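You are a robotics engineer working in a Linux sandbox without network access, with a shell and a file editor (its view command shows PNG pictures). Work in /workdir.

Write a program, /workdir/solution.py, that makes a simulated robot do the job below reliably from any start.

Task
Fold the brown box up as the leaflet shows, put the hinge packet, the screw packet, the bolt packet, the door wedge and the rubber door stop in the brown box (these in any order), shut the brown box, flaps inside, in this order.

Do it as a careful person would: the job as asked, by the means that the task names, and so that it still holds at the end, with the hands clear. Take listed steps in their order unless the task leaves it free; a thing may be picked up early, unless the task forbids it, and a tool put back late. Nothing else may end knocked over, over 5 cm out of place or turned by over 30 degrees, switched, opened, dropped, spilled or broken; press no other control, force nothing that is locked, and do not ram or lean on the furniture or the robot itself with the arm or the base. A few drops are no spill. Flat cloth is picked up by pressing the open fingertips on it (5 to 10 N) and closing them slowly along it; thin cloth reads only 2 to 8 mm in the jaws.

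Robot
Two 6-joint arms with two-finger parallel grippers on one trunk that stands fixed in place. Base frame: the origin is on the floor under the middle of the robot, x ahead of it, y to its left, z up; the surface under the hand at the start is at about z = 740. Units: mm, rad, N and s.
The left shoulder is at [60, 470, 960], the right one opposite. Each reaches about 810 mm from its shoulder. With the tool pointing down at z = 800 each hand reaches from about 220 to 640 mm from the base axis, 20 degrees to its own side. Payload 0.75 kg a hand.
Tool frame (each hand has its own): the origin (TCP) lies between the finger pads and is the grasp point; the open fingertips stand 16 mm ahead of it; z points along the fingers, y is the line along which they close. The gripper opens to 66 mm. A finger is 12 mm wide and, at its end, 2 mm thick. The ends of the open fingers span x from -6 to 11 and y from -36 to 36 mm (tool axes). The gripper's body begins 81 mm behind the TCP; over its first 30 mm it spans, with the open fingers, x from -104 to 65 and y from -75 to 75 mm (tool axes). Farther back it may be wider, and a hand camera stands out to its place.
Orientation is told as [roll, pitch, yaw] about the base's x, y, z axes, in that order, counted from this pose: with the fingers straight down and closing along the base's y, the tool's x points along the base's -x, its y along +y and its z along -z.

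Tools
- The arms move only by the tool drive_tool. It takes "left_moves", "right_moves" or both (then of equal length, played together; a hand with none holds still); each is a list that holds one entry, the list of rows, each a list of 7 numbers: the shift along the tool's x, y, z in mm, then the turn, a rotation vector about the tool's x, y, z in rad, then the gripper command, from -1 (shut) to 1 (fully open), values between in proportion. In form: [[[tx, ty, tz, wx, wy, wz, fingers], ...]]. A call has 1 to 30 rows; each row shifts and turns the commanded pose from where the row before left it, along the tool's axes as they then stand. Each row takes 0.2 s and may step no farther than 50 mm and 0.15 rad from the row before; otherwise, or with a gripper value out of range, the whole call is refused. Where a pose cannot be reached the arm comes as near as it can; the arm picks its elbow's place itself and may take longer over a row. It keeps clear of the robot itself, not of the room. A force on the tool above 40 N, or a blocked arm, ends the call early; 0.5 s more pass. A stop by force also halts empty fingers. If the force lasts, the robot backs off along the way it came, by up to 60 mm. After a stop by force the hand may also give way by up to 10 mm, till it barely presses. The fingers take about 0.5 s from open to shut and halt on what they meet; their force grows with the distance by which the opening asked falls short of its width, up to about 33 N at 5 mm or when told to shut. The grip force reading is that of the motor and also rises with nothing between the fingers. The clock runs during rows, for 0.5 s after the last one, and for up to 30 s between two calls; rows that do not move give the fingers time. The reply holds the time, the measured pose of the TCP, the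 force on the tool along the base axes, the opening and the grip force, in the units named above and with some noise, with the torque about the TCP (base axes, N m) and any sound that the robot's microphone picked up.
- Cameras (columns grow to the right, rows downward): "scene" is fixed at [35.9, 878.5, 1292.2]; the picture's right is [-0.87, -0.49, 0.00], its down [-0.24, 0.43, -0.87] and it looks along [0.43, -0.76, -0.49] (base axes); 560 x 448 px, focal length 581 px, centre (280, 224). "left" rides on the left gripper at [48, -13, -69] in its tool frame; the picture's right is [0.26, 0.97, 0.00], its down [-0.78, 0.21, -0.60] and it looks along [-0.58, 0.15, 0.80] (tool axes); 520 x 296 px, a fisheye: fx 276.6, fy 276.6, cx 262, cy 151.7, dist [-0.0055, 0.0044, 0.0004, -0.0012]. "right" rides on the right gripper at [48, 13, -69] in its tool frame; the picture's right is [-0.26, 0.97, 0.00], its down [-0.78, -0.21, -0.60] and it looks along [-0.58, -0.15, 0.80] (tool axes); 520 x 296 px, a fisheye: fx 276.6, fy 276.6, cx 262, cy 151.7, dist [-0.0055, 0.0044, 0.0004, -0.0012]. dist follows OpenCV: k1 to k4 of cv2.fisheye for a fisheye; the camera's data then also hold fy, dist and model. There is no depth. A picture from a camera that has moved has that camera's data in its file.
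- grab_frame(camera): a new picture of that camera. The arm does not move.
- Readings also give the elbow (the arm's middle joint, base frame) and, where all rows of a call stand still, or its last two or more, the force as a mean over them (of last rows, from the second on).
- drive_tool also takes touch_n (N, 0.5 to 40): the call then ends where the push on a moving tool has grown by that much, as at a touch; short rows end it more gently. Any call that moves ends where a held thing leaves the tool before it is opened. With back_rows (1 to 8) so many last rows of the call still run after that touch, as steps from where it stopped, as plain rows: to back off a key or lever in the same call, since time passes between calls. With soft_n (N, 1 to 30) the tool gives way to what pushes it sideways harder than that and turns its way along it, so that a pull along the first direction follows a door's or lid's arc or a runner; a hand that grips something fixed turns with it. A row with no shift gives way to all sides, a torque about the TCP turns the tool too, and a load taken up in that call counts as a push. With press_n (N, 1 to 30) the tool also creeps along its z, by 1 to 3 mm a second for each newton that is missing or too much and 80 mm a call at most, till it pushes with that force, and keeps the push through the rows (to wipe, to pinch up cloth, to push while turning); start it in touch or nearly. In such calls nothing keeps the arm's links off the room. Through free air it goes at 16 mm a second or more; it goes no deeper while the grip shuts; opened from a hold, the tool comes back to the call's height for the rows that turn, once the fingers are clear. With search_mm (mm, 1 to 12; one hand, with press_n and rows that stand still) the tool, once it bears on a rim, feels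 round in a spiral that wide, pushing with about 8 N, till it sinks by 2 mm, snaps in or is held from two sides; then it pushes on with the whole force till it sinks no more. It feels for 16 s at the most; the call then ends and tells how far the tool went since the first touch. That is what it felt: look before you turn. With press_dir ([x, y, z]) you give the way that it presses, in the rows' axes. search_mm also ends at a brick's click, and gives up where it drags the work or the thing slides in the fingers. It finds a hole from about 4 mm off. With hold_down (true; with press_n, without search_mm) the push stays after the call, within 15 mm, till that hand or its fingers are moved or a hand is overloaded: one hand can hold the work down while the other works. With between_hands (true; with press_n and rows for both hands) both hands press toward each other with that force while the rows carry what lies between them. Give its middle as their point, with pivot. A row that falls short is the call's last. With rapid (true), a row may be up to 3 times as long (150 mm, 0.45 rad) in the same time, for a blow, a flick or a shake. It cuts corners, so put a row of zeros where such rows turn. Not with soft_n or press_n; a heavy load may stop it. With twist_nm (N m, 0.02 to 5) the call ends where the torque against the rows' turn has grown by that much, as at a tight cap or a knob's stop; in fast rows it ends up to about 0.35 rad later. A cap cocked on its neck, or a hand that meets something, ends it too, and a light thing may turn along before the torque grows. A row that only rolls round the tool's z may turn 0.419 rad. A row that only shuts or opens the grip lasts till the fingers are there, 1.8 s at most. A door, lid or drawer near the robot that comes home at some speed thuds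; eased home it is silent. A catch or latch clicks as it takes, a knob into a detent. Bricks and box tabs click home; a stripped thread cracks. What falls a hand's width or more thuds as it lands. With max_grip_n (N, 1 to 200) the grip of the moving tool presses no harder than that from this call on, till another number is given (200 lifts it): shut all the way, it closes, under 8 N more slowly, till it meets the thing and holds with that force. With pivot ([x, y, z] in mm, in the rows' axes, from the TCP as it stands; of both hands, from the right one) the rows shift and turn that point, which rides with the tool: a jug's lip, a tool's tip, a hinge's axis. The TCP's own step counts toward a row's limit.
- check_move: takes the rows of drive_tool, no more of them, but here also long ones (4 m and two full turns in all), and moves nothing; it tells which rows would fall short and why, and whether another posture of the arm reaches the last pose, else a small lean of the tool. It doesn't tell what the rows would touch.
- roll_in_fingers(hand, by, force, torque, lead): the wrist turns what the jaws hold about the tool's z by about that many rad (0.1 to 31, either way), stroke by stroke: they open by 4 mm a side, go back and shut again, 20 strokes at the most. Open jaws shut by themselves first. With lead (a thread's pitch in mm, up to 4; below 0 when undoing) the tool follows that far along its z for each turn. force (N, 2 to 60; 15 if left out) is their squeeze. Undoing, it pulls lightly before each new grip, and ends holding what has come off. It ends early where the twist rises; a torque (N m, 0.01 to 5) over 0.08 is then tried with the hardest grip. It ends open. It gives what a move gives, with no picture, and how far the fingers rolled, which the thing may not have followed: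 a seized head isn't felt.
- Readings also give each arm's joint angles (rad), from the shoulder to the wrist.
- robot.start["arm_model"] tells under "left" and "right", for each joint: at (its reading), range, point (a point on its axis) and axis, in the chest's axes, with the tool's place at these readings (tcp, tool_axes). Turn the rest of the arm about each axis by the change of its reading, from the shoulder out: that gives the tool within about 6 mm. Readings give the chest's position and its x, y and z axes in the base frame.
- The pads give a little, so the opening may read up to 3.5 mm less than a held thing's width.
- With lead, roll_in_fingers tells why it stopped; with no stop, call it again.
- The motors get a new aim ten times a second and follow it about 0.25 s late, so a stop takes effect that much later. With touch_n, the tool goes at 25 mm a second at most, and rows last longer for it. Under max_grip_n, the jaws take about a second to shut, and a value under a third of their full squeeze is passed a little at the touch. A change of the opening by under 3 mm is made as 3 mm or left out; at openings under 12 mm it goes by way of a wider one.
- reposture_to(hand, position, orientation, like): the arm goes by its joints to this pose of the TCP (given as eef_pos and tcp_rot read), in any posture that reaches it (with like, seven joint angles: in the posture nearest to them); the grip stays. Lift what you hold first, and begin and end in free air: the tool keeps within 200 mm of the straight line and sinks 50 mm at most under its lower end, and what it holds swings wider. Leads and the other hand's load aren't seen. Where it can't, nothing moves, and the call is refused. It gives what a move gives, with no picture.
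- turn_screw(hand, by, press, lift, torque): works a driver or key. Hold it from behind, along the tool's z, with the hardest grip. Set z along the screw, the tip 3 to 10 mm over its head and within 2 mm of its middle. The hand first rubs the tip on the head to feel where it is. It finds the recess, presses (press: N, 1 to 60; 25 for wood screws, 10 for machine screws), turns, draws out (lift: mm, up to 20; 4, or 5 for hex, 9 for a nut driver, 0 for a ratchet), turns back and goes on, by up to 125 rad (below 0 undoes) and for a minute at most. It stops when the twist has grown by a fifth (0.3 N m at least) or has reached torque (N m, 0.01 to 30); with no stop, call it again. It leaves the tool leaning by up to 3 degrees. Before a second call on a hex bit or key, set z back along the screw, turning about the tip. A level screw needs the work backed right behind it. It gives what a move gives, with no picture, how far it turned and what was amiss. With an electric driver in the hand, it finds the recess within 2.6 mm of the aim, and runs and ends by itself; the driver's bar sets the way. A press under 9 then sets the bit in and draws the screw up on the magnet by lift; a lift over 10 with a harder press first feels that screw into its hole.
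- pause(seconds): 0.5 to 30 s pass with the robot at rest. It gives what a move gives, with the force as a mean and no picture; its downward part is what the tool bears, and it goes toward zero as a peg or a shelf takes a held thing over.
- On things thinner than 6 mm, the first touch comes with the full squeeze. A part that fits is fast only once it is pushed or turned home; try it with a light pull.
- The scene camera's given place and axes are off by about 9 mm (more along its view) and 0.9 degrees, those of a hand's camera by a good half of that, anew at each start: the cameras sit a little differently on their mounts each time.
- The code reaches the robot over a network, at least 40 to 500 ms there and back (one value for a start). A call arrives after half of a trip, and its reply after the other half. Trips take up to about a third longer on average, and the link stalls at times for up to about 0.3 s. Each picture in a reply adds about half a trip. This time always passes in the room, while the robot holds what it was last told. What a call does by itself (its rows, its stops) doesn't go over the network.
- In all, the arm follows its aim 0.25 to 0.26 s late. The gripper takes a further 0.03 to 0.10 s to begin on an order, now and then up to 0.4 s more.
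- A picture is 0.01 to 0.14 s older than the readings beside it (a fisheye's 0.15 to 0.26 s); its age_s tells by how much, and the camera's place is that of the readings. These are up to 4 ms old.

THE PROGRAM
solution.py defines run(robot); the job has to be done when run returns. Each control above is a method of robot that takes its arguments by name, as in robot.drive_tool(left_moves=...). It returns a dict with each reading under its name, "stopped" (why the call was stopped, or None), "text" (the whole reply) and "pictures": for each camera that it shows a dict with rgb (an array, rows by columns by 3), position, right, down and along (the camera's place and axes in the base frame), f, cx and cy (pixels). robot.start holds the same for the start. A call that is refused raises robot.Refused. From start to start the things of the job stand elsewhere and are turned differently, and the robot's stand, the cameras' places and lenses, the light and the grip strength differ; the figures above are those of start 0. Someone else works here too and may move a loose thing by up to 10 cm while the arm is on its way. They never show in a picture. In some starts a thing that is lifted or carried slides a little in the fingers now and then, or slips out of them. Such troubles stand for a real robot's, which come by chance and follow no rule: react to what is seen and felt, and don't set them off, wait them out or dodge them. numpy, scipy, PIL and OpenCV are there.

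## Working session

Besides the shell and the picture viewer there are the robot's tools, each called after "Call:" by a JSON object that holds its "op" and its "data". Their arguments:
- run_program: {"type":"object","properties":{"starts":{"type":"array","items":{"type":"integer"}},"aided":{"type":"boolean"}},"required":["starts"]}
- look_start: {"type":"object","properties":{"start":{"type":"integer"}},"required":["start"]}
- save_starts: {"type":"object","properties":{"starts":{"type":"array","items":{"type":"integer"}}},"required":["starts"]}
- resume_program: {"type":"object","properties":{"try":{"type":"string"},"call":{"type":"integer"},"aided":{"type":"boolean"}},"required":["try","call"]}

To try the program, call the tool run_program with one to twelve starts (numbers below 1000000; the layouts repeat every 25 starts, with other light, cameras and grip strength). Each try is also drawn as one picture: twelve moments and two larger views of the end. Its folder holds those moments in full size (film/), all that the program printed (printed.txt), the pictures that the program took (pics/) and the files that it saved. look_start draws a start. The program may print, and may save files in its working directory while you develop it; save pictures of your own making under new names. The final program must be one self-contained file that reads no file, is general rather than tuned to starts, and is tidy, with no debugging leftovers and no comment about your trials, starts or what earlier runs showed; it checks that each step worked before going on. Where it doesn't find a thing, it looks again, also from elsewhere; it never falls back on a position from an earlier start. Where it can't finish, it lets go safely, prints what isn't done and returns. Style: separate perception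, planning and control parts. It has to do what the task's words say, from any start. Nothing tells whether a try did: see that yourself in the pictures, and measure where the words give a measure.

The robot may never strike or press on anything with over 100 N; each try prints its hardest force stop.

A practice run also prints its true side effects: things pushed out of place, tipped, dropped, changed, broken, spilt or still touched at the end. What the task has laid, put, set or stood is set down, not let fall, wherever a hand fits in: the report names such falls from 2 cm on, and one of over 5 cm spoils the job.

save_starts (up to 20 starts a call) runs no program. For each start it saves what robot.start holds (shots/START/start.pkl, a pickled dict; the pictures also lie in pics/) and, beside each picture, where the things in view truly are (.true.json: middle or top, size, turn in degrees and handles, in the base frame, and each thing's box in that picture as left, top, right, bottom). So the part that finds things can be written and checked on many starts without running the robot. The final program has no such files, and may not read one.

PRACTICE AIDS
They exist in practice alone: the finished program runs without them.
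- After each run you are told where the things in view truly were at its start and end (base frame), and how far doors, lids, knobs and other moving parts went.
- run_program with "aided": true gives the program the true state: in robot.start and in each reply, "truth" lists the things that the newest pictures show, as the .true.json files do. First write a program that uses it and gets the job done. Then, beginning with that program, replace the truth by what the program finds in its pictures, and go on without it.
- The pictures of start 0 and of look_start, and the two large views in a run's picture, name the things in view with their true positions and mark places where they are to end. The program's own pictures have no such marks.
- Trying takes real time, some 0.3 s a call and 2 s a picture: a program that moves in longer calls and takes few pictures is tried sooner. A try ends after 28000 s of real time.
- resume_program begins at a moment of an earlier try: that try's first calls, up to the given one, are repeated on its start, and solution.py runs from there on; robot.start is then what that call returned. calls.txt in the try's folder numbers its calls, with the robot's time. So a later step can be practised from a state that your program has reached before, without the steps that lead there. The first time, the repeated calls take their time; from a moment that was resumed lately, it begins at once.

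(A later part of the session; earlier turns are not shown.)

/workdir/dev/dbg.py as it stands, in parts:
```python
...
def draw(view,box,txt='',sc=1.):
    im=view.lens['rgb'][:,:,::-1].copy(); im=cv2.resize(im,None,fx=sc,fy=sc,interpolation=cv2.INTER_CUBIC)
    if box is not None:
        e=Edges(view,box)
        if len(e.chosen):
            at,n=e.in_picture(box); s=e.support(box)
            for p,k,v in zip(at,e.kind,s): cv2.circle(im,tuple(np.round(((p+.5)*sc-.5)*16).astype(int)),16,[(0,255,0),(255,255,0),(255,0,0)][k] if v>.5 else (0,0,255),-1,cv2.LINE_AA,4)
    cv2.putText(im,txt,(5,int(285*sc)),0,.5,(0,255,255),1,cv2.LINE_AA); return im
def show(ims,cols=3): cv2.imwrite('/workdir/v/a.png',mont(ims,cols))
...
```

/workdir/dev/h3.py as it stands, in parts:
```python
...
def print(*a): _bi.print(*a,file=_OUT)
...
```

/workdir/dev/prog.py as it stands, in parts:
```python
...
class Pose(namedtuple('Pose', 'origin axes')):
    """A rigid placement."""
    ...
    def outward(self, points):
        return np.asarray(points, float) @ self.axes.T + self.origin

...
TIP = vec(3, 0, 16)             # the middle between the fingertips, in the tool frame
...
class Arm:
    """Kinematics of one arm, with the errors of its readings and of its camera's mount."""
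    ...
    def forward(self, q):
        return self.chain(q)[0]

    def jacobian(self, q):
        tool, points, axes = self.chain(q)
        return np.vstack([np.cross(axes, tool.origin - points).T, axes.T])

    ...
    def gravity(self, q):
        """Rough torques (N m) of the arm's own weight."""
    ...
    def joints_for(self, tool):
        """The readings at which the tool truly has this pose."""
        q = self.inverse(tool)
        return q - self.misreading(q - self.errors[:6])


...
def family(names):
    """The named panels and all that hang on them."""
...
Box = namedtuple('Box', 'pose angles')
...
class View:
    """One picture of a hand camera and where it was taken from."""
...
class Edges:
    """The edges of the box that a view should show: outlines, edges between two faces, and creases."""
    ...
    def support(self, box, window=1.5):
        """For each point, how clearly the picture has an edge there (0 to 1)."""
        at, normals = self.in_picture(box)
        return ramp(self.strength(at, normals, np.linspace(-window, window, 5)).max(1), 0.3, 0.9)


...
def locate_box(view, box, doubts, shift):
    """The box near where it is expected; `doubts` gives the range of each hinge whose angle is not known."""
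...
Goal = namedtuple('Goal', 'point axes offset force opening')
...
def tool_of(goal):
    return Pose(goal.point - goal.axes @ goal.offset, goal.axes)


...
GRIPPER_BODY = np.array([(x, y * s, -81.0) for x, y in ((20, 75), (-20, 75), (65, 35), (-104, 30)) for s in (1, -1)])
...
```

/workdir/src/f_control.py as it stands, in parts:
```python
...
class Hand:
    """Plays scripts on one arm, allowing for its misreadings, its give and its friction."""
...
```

View /workdir/v/a.png

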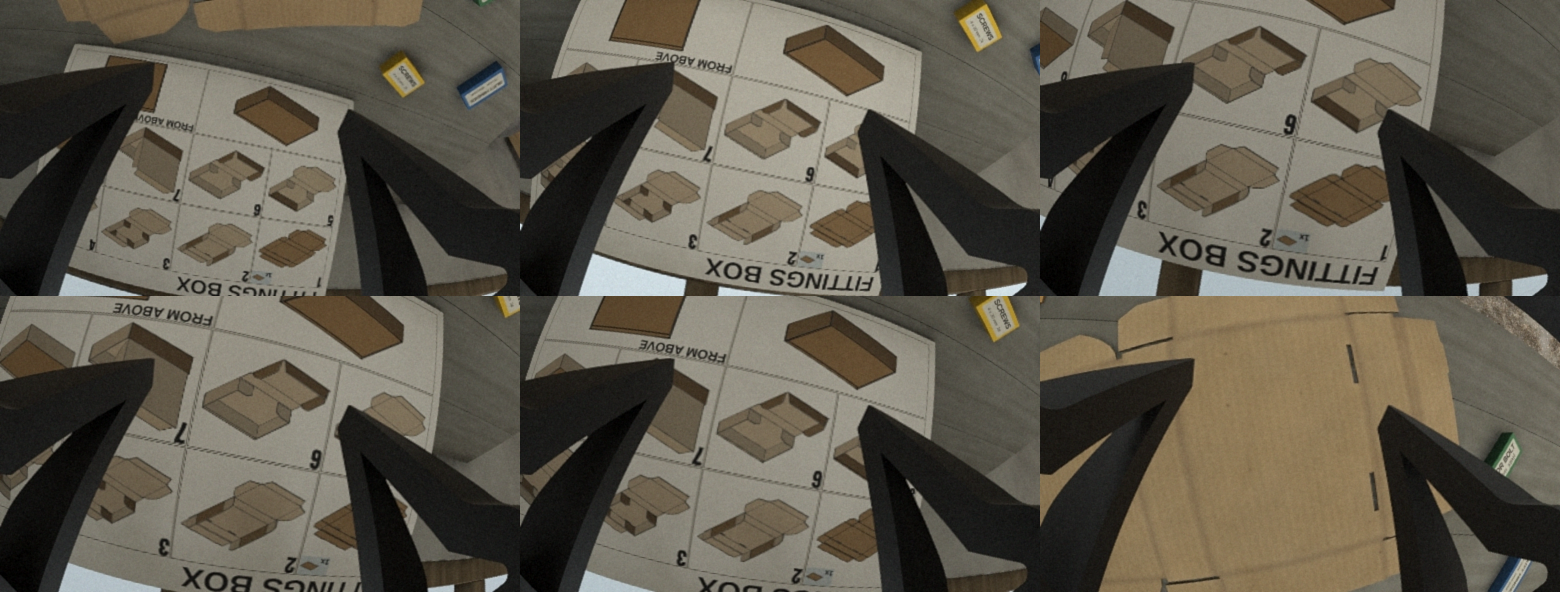

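```bash
cd /workdir; for s in 4 6 9 12 24; do r=runs/056_start$s; echo "$s $(sed -n 2p $r/out.txt)"; sed -n '/== 2/,/== 5/p' $r/out.txt | grep "^[0-9]* [lr] " | awk '{printf "%s:%s ",$1,$3; for(i=4;i<=NF;i++) if($i ~ /^\*/) printf "%s %s",$i,$(i+1); printf "| "}' | sed 's/\*//g'; echo; done; grep -m3 "raising a side" runs/056_start13/out.txt | cut -c1-400; cd dev; python3 lg.py 056_start13 66 74 lw|cut -c1-150;  python3 lg.py 056_start12 352 392 r | cut -c1-175|sed 's/\[ */[/g; s/  */ /g'
```

```text
4 {'lead': 0.35, 'F': 22, 'S2': 8}
113:461,125,-178 rs 1/15| 122:464,123,-177 rs 23/30| 131:464,123,-177 rs 24/44| 140:467,121,-177 rs 73/72| 145:393,61,-179 | 154:395,60,-179 ls 1/0| 165:395,61,-179 ls 3/4| 175:394,60,-179 ls 24/22| 184:391,59,-177 ls 33/34| 193:389,59,-177 ls 46/47| 201:388,58,-177 ls 72/71| 207:388,59,-177 | 215:388,59,-177 rs 89/?| 223:387,59,-177 ls 88/?| 230:380,-25,-180 | 236:381,-26,180 | 243:380,-28,-179 rbe 87/87| 250:380,-28,-179 lbe 84/84| 258:392,58,179 | 264:393,60,179 | 271:394,60,180 rfe 85/86| 277:394,60,179 fle 86/?| 
6 {'lead': 0.65, 'F': 22, 'S2': 8}
74:391,22,-171 rs 2/1| 85:391,21,-171 rs 21/20| 96:390,20,-171 rs 40/34| 106:392,20,-171 rs 70/67| 111:389,52,179 | 120:388,53,179 ls 4/4| 131:387,52,-179 ls 24/22| 140:382,50,-178 ls 28/30| 146:390,56,179 | 156:383,57,-180 ls 40/41| 161:388,55,179 | 171:382,55,180 ls 71/70| 177:393,57,180 | 183:393,59,180 | 191:393,58,180 rs 88/?| 198:391,58,-180 ls 87/?| 206:378,-21,-180 | 213:381,-22,-180 | 220:381,-22,-180 rbe 86/86| 226:381,-22,-179 lbe 84/84| 235:392,57,180 | 243:393,59,180 | 251:394,60,180 rfe 87/86| 257:394,60,180 fle 86/?| 
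9 {'lead': 0.65, 'F': 22, 'S2': 8}
71:432,81,-171 rs 20/19| 80:432,81,-171 rs 38/32| 89:434,79,-171 rs 68/66| 94:391,60,-179 | 103:391,58,-179 ls 23/21| 114:388,59,-178 ls 34/36| 123:386,58,-177 ls 46/47| 132:384,57,-177 ls 72/72| 138:391,58,180 | 144:392,60,180 | 151:392,60,180 rs 87/?| 160:392,60,-180 ls 87/?| 169:378,-19,-180 | 174:380,-20,-179 | 181:381,-22,-179 rbe 86/86| 187:381,-22,-179 lbe 84/84| 195:393,57,-180 | 201:394,59,-179 | 208:394,61,-179 rfe 87/86| 216:393,61,-179 fle 87/?| 
12 {'lead': 0.9, 'F': 22, 'S2': 8}
114:430,71,-177 rs 20/20| 123:428,70,-177 rs 39/32| 132:432,69,-177 rs 67/64| 137:389,62,-179 | 146:391,61,-179 ls 7/6| 156:393,59,-178 ls 25/25| 167:390,58,-176 ls 35/37| 178:390,58,-177 ls 72/72| 184:391,59,-176 | 192:391,59,-176 rs 87/?| 200:390,60,-176 ls 87/?| 210:380,-22,-179 | 219:382,-22,-179 | 228:382,-22,-179 rbe 85/85| 235:381,-22,-179 lbe 85/85| 243:392,54,180 | 251:392,56,180 | 259:389,59,-180 rfe 87/86| 268:390,59,-180 fle 83/?| 
24 {'lead': 0.9, 'F': 22, 'S2': 8}
78:460,35,165 rs 23/21| 87:461,33,165 rs 41/36| 96:467,30,164 rs 69/69| 101:389,59,180 | 110:391,58,180 ls 8/6| 120:390,57,-179 ls 24/22| 131:387,56,-178 ls 30/33| 140:383,54,-177 ls 31/44| 145:391,61,-180 | 154:390,60,-180 ls 71/70| 161:391,61,-180 | 168:393,60,180 rs 88/?| 175:390,60,-179 ls 87/?| 182:381,-21,180 | 188:383,-23,180 | 195:383,-23,180 rbe 86/85| 201:383,-23,180 lbe 84/84| 208:393,57,180 | 213:394,59,180 | 220:394,59,180 rfe 86/85| 226:394,60,180 fle 84/?| 
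raising a side: left hand out of reach, approached as far as the arm can: row 6 (row 6: the arm would meet the robot's body; short by 4.0 mm and 0.017 rad)
raising a side: left hand out of reach, approached as far as the arm can: row 6 (row 6: the arm would meet the robot's body; short by 4.0 mm and 0.017 rad)
raising a side: left hand out of reach, approached as far as the arm can: row 6 (row 6: the arm would meet the robot's body; short by 4.0 mm and 0.017 rad)
66 170 l [298.6 104.2 749.7] [234.2  90.4 747.5] z[2. 0.] F[-3.  5.  3.] w65.9 g0 
67 172 l [299.5 104.5 742.5] [235.   90.9 740. ] z[2. 0.] F[-0.  1. 18.] w65.9 g0 
68 174 l [300.  103.8 804.8] [235.7  89.9 802.8] z[2. 1.] F[ 1. -0. -5.] w65.9 g0 
69 176 l [299.9 103.9 824.5] [235.5  90.1 822.6] z[2. 1.] F[-0. -1. -4.] w65.9 g0 
70 179 l [341.4 432.5 966.3] [341.4 366.6 966.1] z[-1.  0.] F[ 6. -2.  1.] w65.9 g0 
71 180 l [339.1 432.2 969.3] [339.4 366.3 969.6] z[-0. -0.] F[ 6. -2.  1.] w65.9 g0 
72 184 l [298.9 100.6 752. ] [234.4  87.4 749.9] z[ 2. -0.] F[ 1. -1.  2.] w65.9 g0 
73 184 l [299.3 104.  748.9] [234.8  90.5 746.4] z[2. 0.] F[0. 1. 3.] w65.9 g0 
74 186 l [299.  103.5 742.5] [234.5  90.1 740.2] z[2. 0.] F[-2.  3. 13.] w65.9 g0 
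352 look [395. -22.4 740.4] 179 {'right lid wing': 89}
353 831 r [-74.9 239.3 10.9] [-140.8 238.6 7.5] z[3. -0.] F[6. 3. 2.] w66.0 g0 
354 832 r [-82.6 237. 14.2] [-148.5 236.1 12.5] z[2. -0.] F[7. 2. 2.] w66.0 g0 
355 833 r [-82.6 238.8 13.5] [-148.6 238. 11.7] z[2. -0.] F[-2. -1. 1.] w66.0 g0 
356 835 r [-80.9 240.8 5.6] [-146.9 240.7 3.7] z[2. 0.] F[3. 0. 32.] w66.0 g0 
357 837 r [-80.8 240.7 5.7] [-140.8 240.9 3.7] z[2. -0.] F[-2. -1. 15.] w60.0 g10 
358 839 r [-81.8 240.7 6. ] [-133.3 241.2 17.1] z[-12. 0.] F[-2. -2. 12.] w52.7 g0 
359 840 r [-81.8 240.5 6.8] [-125.3 241.3 28.3] z[-26. 0.] F[-2. -3. 17.] w48.5 g0 
360 842 r [-82.2 239.8 6.9] [-117.4 240.4 32. ] z[-36. -0.] F[0. -2. 21.] w43.2 g0 
361 845 r [-82.4 240. 71.5] [-148.1 239.9 74. ] z[-2. -0.] F[-0. -0. -4.] w65.8 g0 
362 847 r [-2.3 291.2 175.5] [-68.1 291.3 175.7] z[-0. -0.] F[-5. -3. -0.] w65.8 g0 
363 look [395. -23.3 740.2] 179 {'left lid wing': 1}
364 851 r [-79.9 240.8 12.8] [-145.7 241.2 10.3] z[2. 0.] F[-0. -0. 3.] w65.8 g0 
365 853 r [-80.8 241.1 5.7] [-145.3 241.6 3.2] z[2. 0.] F[12. 6. 34.] w64.6 g0 
366 855 r [-82.2 240.9 5.8] [-143.4 241.4 3.5] z[2. -0.] F[-2. -0. 14.] w61.2 g11 
367 856 r [-81.9 240.8 6.2] [-140.2 241.2 18.8] z[-12. 0.] F[-4. -2. 13.] w59.6 g10 
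368 858 r [-82.2 240.6 6.6] [-126.8 241.2 28.6] z[-26. 0.] F[2. -1. 20.] w49.7 g0 
369 859 r [-82.5 239.9 6.9] [-119.1 241. 32.9] z[-35. -0.] F[2. -0. 22.] w44.9 g0 
370 863 r [-80.6 240.9 73.3] [-146.6 240.7 75.4] z[-2. -0.] F[0. 0. -3.] w66.0 g0 
371 865 r [-1.4 294.8 177.4] [-67.4 294.7 177.5] z[-0. -0.] F[-5. -3. -0.] w66.0 g0 
372 look [396.9 -23.2 740.6] 179 {'left lid wing': 11}
373 868 r [-78.8 243.4 19.1] [-144.7 244. 16.2] z[3. 0.] F[3. 2. 3.] w66.0 g0 
374 869 r [-80.1 240.6 18.5] [-146.1 240.8 16. ] z[2. -0.] F[6. 3. 3.] w66.0 g0 
375 872 r [-81. 240. 5.8] [-146.4 240. 3.5] z[2. 0.] F[14. 6. 31.] w65.5 g0 
376 873 r [-83.8 239.7 6. ] [-141.8 240. 4.3] z[2. -0.] F[-3. 1. 12.] w58.0 g10 
377 874 r [-86.6 239.6 6.3] [-137.7 240. 17.8] z[-13. -0.] F[-8. -3. 9.] w52.4 g6 
378 876 r [-86.6 239.3 6.8] [-130.2 240. 28.8] z[-27. 0.] F[-9. -3. 13.] w48.8 g6 
379 878 r [-87. 239.3 7.1] [-123.5 240. 34. ] z[-36. -0.] F[-8. -3. 19.] w45.3 g6 
380 882 r [-80.9 237.5 75.4] [-146.8 237.3 77.7] z[-2. -0.] F[1. -1. -3.] w66.0 g0 
381 883 r [-2.7 290.2 173.1] [-68.7 290.1 173.5] z[-0. -0.] F[-6. -4. -2.] w66.0 g0 
382 look [395.6 -23.6 740.4] 179 {'left lid wing': 28}
383 887 r [-76.8 239.9 29.6] [-142.8 240.2 29.5] z[0. 0.] F[1. 1. 2.] w66.0 g0 
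384 890 r [-77.6 238.6 5.8] [-143.6 239. 6.2] z[-0. -0.] F[4. 3. 31.] w66.0 g0 
385 892 r [-78.1 238.6 6.1] [-134.7 238.7 6. ] z[0. 0.] F[0. -0. 13.] w56.6 g8 
386 893 r [-80.6 238.6 6.7] [-125. 238.6 18. ] z[-14. -0.] F[-3. -1. 10.] w45.8 g3 
387 895 r [-81.1 238.2 6.9] [-116. 238.8 25.9] z[-28. 0.] F[-4. -3. 14.] w39.8 g2 
388 896 r [-81.7 237.7 7.3] [-108.4 238.3 28.1] z[-38. -1.] F[1. 1. 27.] w33.8 g5 
389 900 r [-77.2 237.4 73.6] [-143. 236.9 78.6] z[-4. -0.] F[0. -0. -3.] w66.0 g0 
390 901 r [-0.9 291.2 174.5] [-66.9 290.6 174.5] z[-0. -0.] F[-7. -4. -1.] w66.0 g0 
391 look [391.8 -23. 740.4] 178 {'left lid wing': 44}
392 905 r [-67.5 239.8 36.8] [-133.5 239.9 36.5] z[0. 0.] F[4. 3. 2.] w66.0 g0 
```

```bash
cd /workdir/dev; cat > lk.py <<'E'
# lk.py run:call ... : redo logged looks and draw them
from dbg import *
def load(run):
    r=sorted(glob.glob('/workdir/runs/'+run+'*'))[-1]; return pickle.load(open(r+'/log.pkl','rb'))[0]
def viewof(d):
    A=Arm(d['arm']); A.errors=d['errors']; A.mount=Pose(*d['mount']); return View(d['pic'],A,d.get('w',66))
def truth(d): return {t['name'][10:]:t['now'] for t in d['truth'] if 'now' in t}
if __name__=='__main__':
    ims=[]
    for a in sys.argv[1:]:
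        run,n=a.split(':'); d=[d for k,m,d in load(run) if k=='l' and m==int(n)][0]; v=viewof(d)
        f=locate_box(v,Box(Pose(*d['box'][0]),d['box'][1]),d['doubts'],d['shift']); T=truth(d)
        ims.append(draw(v,f.box,a+' '+' '.join('%.0f/%.0f'%(f.box.angles[h],T.get(h,-99)) for h in d['doubts']),1.2))
    show(ims,2)
E
python3 lk.py 056_start4:113 056_start4:131 056_start24:140 056_start6:96
```

```text
(no output)
```

View /workdir/v/a.png

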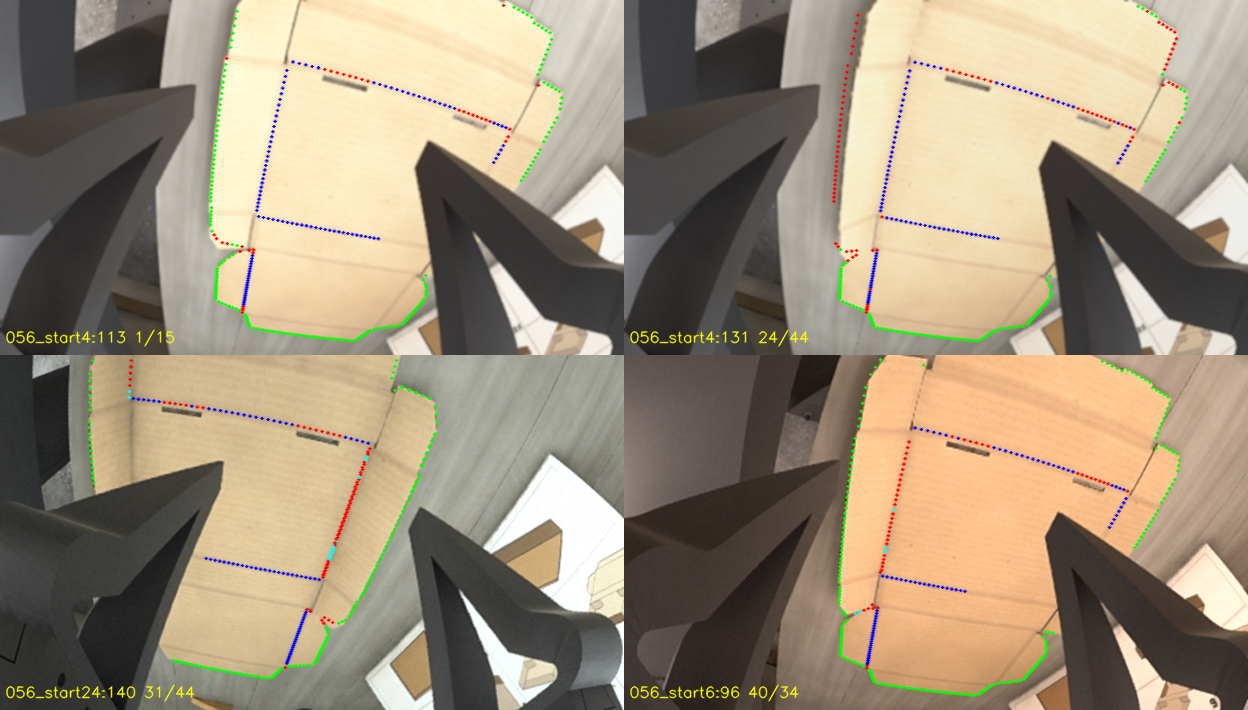

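```bash
cd /workdir/dev; cat > t.py <<'E'
from lk import *
ims=[]
for a,(x0,y0) in (('056_start4:131',(150,130)),('056_start24:140',(290,140)),('056_start6:96',(165,140)),('056_start9:123',(290,140))):
    run,n=a.split(':'); d=[d for k,m,d in load(run) if k=='l' and m==int(n)][0]; v=viewof(d); T=truth(d); h=list(d['doubts'])[0]
    b=Box(Pose(*d['fit'][0]),{**d['fit'][1],h:T[h]})
    im=draw(v,b,'',4)[y0*4:y0*4+400,x0*4:x0*4+320]; ims.append(im)
    s=[]
    for an in range(20,60,3):
        t=Box(b.pose,{**b.angles,h:an}); e=Edges(v,t,family([h])); o=e.kind==0; s.append('%d:%.2f'%(an,e.support(t)[o].mean()))
    print(a,T[h],*s)
show(ims,4)
E
python3 t.py
```

```text
056_start4:131 43.5 20:0.00 23:0.02 26:0.02 29:0.03 32:0.05 35:0.05 38:0.07 41:0.06 44:0.05 47:0.02 50:0.02 53:0.01 56:0.01 59:0.00
056_start24:140 43.7 20:0.93 23:0.94 26:0.95 29:0.96 32:0.96 35:0.97 38:0.98 41:0.99 44:0.99 47:0.98 50:0.69 53:0.35 56:0.22 59:0.14
056_start6:96 33.9 20:0.29 23:0.11 26:0.44 29:0.61 32:0.84 35:0.98 38:0.98 41:0.98 44:0.95 47:0.19 50:0.08 53:0.06 56:0.03 59:0.01
056_start9:123 46.7 20:0.89 23:0.91 26:0.93 29:0.95 32:0.95 35:0.96 38:0.97 41:1.00 44:0.99 47:1.00 50:1.00 53:0.98 56:0.73 59:0.29
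```

View /workdir/v/a.png

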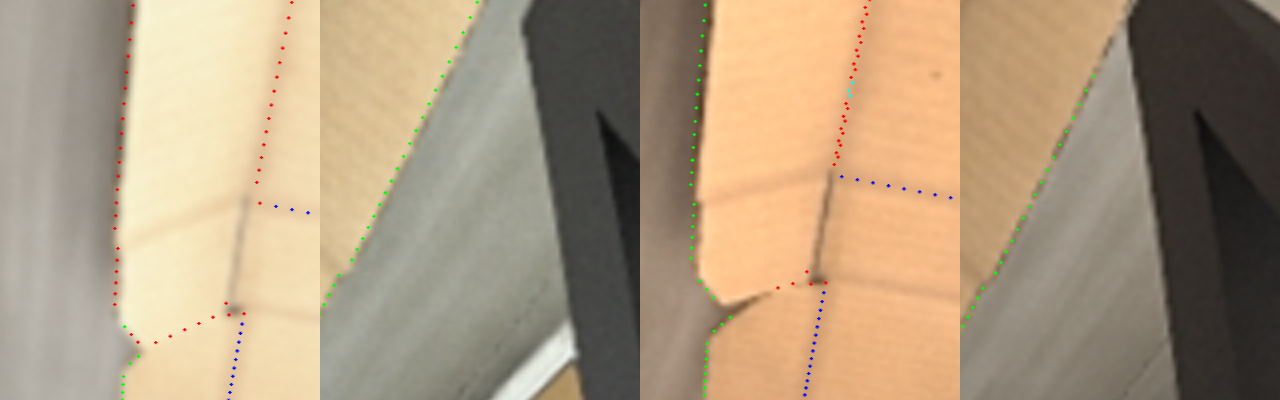

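```bash
cd /workdir/dev; cat > t.py <<'E'
from lk import *
for run in ('056_start13','056_start6','056_start9','056_start12','056_start24','056_start4'):
    best=[]
    for k,n,d in load(run):
        if k!='d': continue
        for h,(g,hd,bias,gain,err) in d['st'].items():
            g=Goal(*g); A=Arm(h); A.errors=err; q=A.joints_for(tool_of(g)); load_=A.gravity(q)
            f=g.force*(1,1,gain); give=A.jacobian(q).T@(np.r_[f,np.cross(g.axes@g.offset,f)]/1000)/Hand.STIFFNESS
            T=A.forward(q+give+bias+Hand.DROOP*load_); P=T.outward(GRIPPER_BODY); i=P[:,0].argmin(); P0=tool_of(g).outward(GRIPPER_BODY)
            tips=T.outward(np.array([TIP+Y*33,TIP-Y*33])); short=[k for k in d if 'reach' in k]
            if P[i,2]<960: best.append((P[i,0],n,h[0],P[i].round(),P0[i].round(),tips[tips[:,0].argmin()].round(),T.axes[:,0].round(1),bool(short)))
    for b in sorted(best,key=lambda b:b[0])[:3]: print(run,*b[1:])
E
python3 t.py
```

```text
056_start13 126 l [173. 107. 826.] [187.  98. 834.] [219.  95. 731.] [-0.1  1.   0. ] True
056_start13 112 l [173. 103. 829.] [187.  98. 834.] [221.  90. 734.] [-0.1  1.  -0. ] True
056_start13 67 l [173. 105. 824.] [187.  98. 834.] [220.  93. 728.] [-0.1  1.   0. ] True
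056_start6 78 l [180.  47. 830.] [180.  38. 837.] [221.  71. 734.] [-0.1  0.9  0.4] False
056_start6 89 l [181.  84. 831.] [182.  67. 840.] [223.  79. 732.] [-0.1  1.   0.1] False
056_start6 79 l [183.  46. 833.] [183.  38. 837.] [225.  70. 737.] [-0.1  0.9  0.4] False
056_start9 92 l [182.  36. 917.] [187.  37. 911.] [247.  55. 833.] [0.1 1.  0. ] False
056_start9 177 r [ 182. -140.  872.] [ 184. -142.  869.] [ 229. -133.  774.] [ 0.3  1.  -0. ] False
056_start9 175 r [ 184. -140.  905.] [ 184. -142.  901.] [ 231. -132.  808.] [ 0.3  1.  -0. ] False
056_start12 224 r [ 183. -147.  867.] [ 184. -143.  869.] [ 231. -132.  771.] [0.2 1.  0. ] False
056_start12 223 r [ 183. -147.  898.] [ 184. -143.  901.] [ 231. -132.  802.] [0.2 1.  0. ] False
056_start12 222 r [ 185. -148.  896.] [ 184. -143.  901.] [ 232. -134.  800.] [ 0.2  1.  -0. ] False
056_start24 32 r [181.  10. 887.] [185.   2. 876.] [271.  48. 844.] [-0.  -0.9 -0.4] False
056_start24 141 l [184.  47. 895.] [180.  47. 888.] [244.  45. 806.] [-0.1  1.   0.1] False
056_start24 191 r [ 185. -129.  870.] [ 184. -138.  868.] [ 234. -120.  775.] [0.3 0.9 0. ] False
056_start4 237 r [ 188. -133.  912.] [ 183. -143.  900.] [ 232. -121.  814.] [0.4 0.9 0.1] False
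056_start4 238 r [ 188. -133.  912.] [ 183. -143.  900.] [ 232. -121.  814.] [0.4 0.9 0.1] False
056_start4 239 r [ 188. -132.  878.] [ 183. -142.  868.] [ 232. -120.  780.] [0.4 0.9 0.1] False
```

```bash
cd /workdir; grep -h "rubber\|moving" runs/055_start7/printed.txt | cut -c1-100; for s in 4 6 9 12 13 24; do echo $s; sed -n '/== 1/,/== 2/p' runs/056_start$s/out.txt | grep -v == | awk '{printf "%s %s %s %s| ",$1,$2,$3,$4}' | sed 's/\[ */[/g' | cut -c1-600; echo; done
```

```text
58 rubber 236,-315,90 [7.2 0.6] -3  0.35
60 rubber 244,-331,-170 [ 23.1 -39.5] 74  0.42
moving the rubber door stop aside: the rubber door stop is not in the fingers
71 rubber 272,-396,-142 [6.9 0.3] 45  0.32
73 rubber 271,-397,164 [8.2 1.4] -81  0.64
4
41 hinge 358,343,-160 [-4.4| 44 door w 471,-330,116| 44 rubber 341,-363,-13 [| 47 bolt p 638,290,3| 47 screw 565,418,-134 [-7.| 49 hinge 359,344,-160 [-5.| 61 bolt p 636,290,2| 74 rubber 340,-356,-1 [5.| 90 door w 471,-329,115| 92 door w 471,-328,116| 104 l 461,124,-178 d[-2.| 

6
42 screw 525,345,11 [-9.9| 42 bolt p 601,439,72| 45 door w 492,-332,-96| 48 hinge 343,358,-1 [-9.9| 51 rubber 560,-368,-54 [8.2| 53 door w 493,-332,-98| 65 l 390,22,-171 d[-2.| 

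9
41 screw 512,387,142 [-1.8| 41 bolt p 414,380,-125| 44 rubber 482,-281,-68 [-4.2| 44 door w 386,-431,74| 47 hinge 319,480,158 [-0.6| 50 rubber 485,-279,-122 [-6.6| 62 l 431,81,-172 d[-5.| 

12
43 bolt p 406,435,147| 43 screw 323,320,-44 [| 46 rubber 370,-331,-158 [-0.4| 46 door w 527,-385,-70| 51 hinge 654,346,79 [| 53 screw 329,319,-44 [-0.1| 66 door w 527,-388,-70| ! 72 stopped in| moving the door wedge| 81 door w 519,-423,-0| 92 rubber 370,-330,-86 [| 103 l 430,70,-177 d[| 

13
42 hinge 377,377,12 [| 45 rubber 321,-444,-64 [-11.2| 45 door w 436,-322,44| 48 bolt p 287,338,-114| 50 screw 482,346,-97 [| 53 door w 437,-321,44| 64 l 403,64,-168 d[-1.| 

24
42 hinge 433,372,-33 [-4.| 42 bolt p 249,417,-110| 45 door w 395,-390,-119| 48 screw 539,300,-151 [-4.2| 51 rubber 582,-390,126 [-0.4| 56 door w 396,-389,-119| 68 l 460,33,165 d[-2.| 
```

```bash
cd /workdir; grep -A3 "^66 door" runs/056_start12/out.txt | cut -c1-200; cd dev; python3 lg.py 056_start12 67 74 rw | cut -c1-175|sed 's/\[ */[/g; s/  */ /g'; python3 - <<'E'
from lk import *
for run in ('056_start12','056_start6','056_start24','055_start7'):
  for k,n,d in load(run):
    if k=='d' and d['stopped']: print(run,n,d['stopped'][:130],d['left_width'],d['right_width'],d.get('opt'))
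E
```

```text
66 door w 527,-388,-70 [-1.5 -4.9] -1  0.24
   ! 72 stopped in row 6 (right hand): the held thing left the tool; the commanded pose is now the measured one None
moving the door wedge aside: stopped in row 6 (right hand): the held thing left the tool; the commanded pose is now the measured one
81 door w 519,-423,-0 [-2.  -4.2] 0  0.39
67 172 r [552.5 -360.6 776. ] [490.6 -383.5 775.7] z[0. 0.] F[2. 1. 2.] w66.0 g0 
68 173 r [551.2 -363.3 744.2] [489.4 -386. 744.6] z[-0. -0.] F[0. 0. 4.] w65.8 g0 
69 175 r [535.4 -369.4 744.1] [508.2 -379.4 743.9] z[0. 0.] F[3. 2. 4.] w29.0 g28 
70 177 r [535.6 -369.2 782.3] [508.4 -379.2 782.4] z[-0. 0.] F[1. 0. -4.] w29.0 g28 
71 180 r [504.2 -405.1 782.5] [504.3 -434.1 782.5] z[-0. 0.] F[8. 0. -4.] w29.0 g28 
72 182 r [513.5 -420.3 761.4] [513.5 -420.3 761.4] z[2. -0.] F[1. -1. 2.] w0.0 g22 stopped in row 6 (right hand): the held thing left the tool;
73 184 r [516.2 -403.5 834.7] [516.3 -439.6 834.8] z[3. -0.] F[0. 0. -3.] w36.1 g0 
74 185 r [515.7 -403.5 836.4] [515.8 -439.6 836.5] z[2. -0.] F[1. 0. -4.] w36.1 g0 
056_start12 72 stopped in row 6 (right hand): the held thing left the tool; the commanded pose is now the measured one 66.0 0.0 {'max_grip_n': 200}
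056_start6 167 stopped in row 17 (left hand): the held thing left the tool; the commanded pose is now the measured one 16.6 65.9 {'max_grip_n': 18}
056_start24 265 stopped in row 20 (left hand): the held thing left the tool; the commanded pose is now the measured one 30.0 35.8 {'max_grip_n': 200}
055_start7 132 stopped in row 8 (left hand): the held thing left the tool; the commanded pose is now the measured one 41.4 65.8 None
055_start7 192 stopped in row 22 (left hand): the force on the tool passed its limit at 44 N (the readings are from after the stop); the commande 66.0 65.6 None
055_start7 220 stopped in row 21 (left hand): the force on the tool passed its limit at 40 N (the readings are from after the stop); the commande 66.0 65.8 None
055_start7 244 stopped in row 20 (left hand): the force on the tool passed its limit at 40 N (the readings are from after the stop); the commande 66.0 65.8 None
```

```bash
cd /workdir/dev; python3 lg.py 055_start7 191 192 r | cut -c1-100; python3 lg.py 055_start7 219 220 r | cut -c1-100; python3 lg.py 056_start6 166 168 r | cut -c1-100; sed -n 1,200p e29.py | cut -c1-230 | tail -42
```

```text
191 437 r [-28.3 154.9   4.4] [ 37.  155.4   4.6] z[  0. -22.] F[ 6.  6. 21.] w65.3 g0 
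192 442 r [-30.1 155.1   5.3] [ 35.5 155.3   5.4] z[  0. -22.] F[1. 1. 2.] w65.6 g0 stopped in row 2
219 502 r [-33.1 154.9   4.9] [ 32.7 155.    4.6] z[ -0. -22.] F[-1. -2.  8.] w65.8 g0 
220 506 r [-35.1 156.1   5.2] [ 30.7 155.8   5. ] z[ -0. -22.] F[-2. -2.  1.] w65.8 g1 stopped in ro
166 369 r [ 43.9 423.1 231.6] [ 43.4 489.  231.7] z[-0.  0.] F[-0. -0. -1.] w65.9 g0 
167 373 r [ 43.9 423.1 231.6] [ 43.4 489.  231.7] z[-0.  0.] F[-0. -1.  0.] w65.9 g0 stopped in row 
168 374 r [ 43.9 423.1 231.6] [ 43.4 489.  231.7] z[-0.  0.] F[ 0.  0. -1.] w65.9 g0 
def run(robot):
    d=Dev(robot,(391,24),172); a=d.L; b=d.R; d.snap('right')
    for x in (a,b): x.to(x.btip()+UP*25)
    d.run(fix=1)
    crease(d,b,[0,282.7,0],[0,1,0],39.3,36.3,135,F=14,z0=6); d.relocate()
    b.to(b.btip()+UP*40).run()
    drag(d,a,[0,-78,25],[0,1,0],(402,0),180); d.snap('right','scene'); d.relocate()
    p=np.array([106.55,-25,30]); z=V(-45); R=frame(z,[1,0,0]); R=R if R[2,0]>0 else R@Rz(np.pi)
    a.go(p+UP*70,R,30,[0,0,16]).to(p+UP*40).run(fix=.6).to(p,step=10).to(w=0,n=3).to(n=2).to(f=[0,0,-10]).run('scene','right',max_grip_n=200); d.relocate()
    liftlid(d,b); d.relocate()
    t0=np.degrees(np.arcsin((d.T['brown box lid']['centre'][2]-741.4)/124.6)); R0=b.best(np.array([0,200,100]),frame(-V(45),[0,1,0]))
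    T=lambda t:rot([1,0,0],np.interp(t,[100,160],[0,18]))@R0
    P=lambda t:lidpt(min(t,90),max(0,t-90),np.interp(t,[20,90],[120,110]),-np.interp(t,[15,30],[9,3]))
    p0=P(t0)+[0,60,-20]
    b.go([0,p0[1],140],T(t0),0,[0,0,16]).to(p0).run(fix=.5).to(P(t0)-UP*20)
    for t in np.arange(t0,135,5): b.to(P(t),T(t),step=20,f=V(t+90)*2)
    b.run('scene')
    a.to(w=36,n=3,f=[0,0,0]).to(p-z*70).to([0,-130,90],w=66).run('left',fix=.5)
    for t in np.arange(136,159,4): b.to(P(t),T(t),f=V(t+90)*2.5,step=20)
    b.run('left'); d.relocate()
    print('CMD',[(x.cmd[0].tolist(),x.cmd[1].tolist()) for x in (a,b)])
    a.point([6,0,16]).to([0,-105,72]).run('left',fix=.7)
    for y in (-85,-75,-66): a.to([0,y,72],f=[0,(y+95)/6,0],step=5).run('left')
    for t in (162,166,170):
        b.to(P(t),T(t),f=V(t+90)*6,step=5); a.to([0,-66-(t-160)*.6,72-(t-160)*.8]); d.run('left')
    a.to([0,-120,90],f=[0,0,0]).run('left')
    for t in (174,178,181): b.to(P(t),T(t),f=V(t+90)*8,step=5).run('left')
    b.to(f=[0,0,0]).to(P(180)+UP*20,step=5).run('left').to(P(180)+UP*80,step=10).run('scene','left')
    for k in range(3): robot.pause(seconds=10); d.snap('left')
    print('\n'*2000)
```

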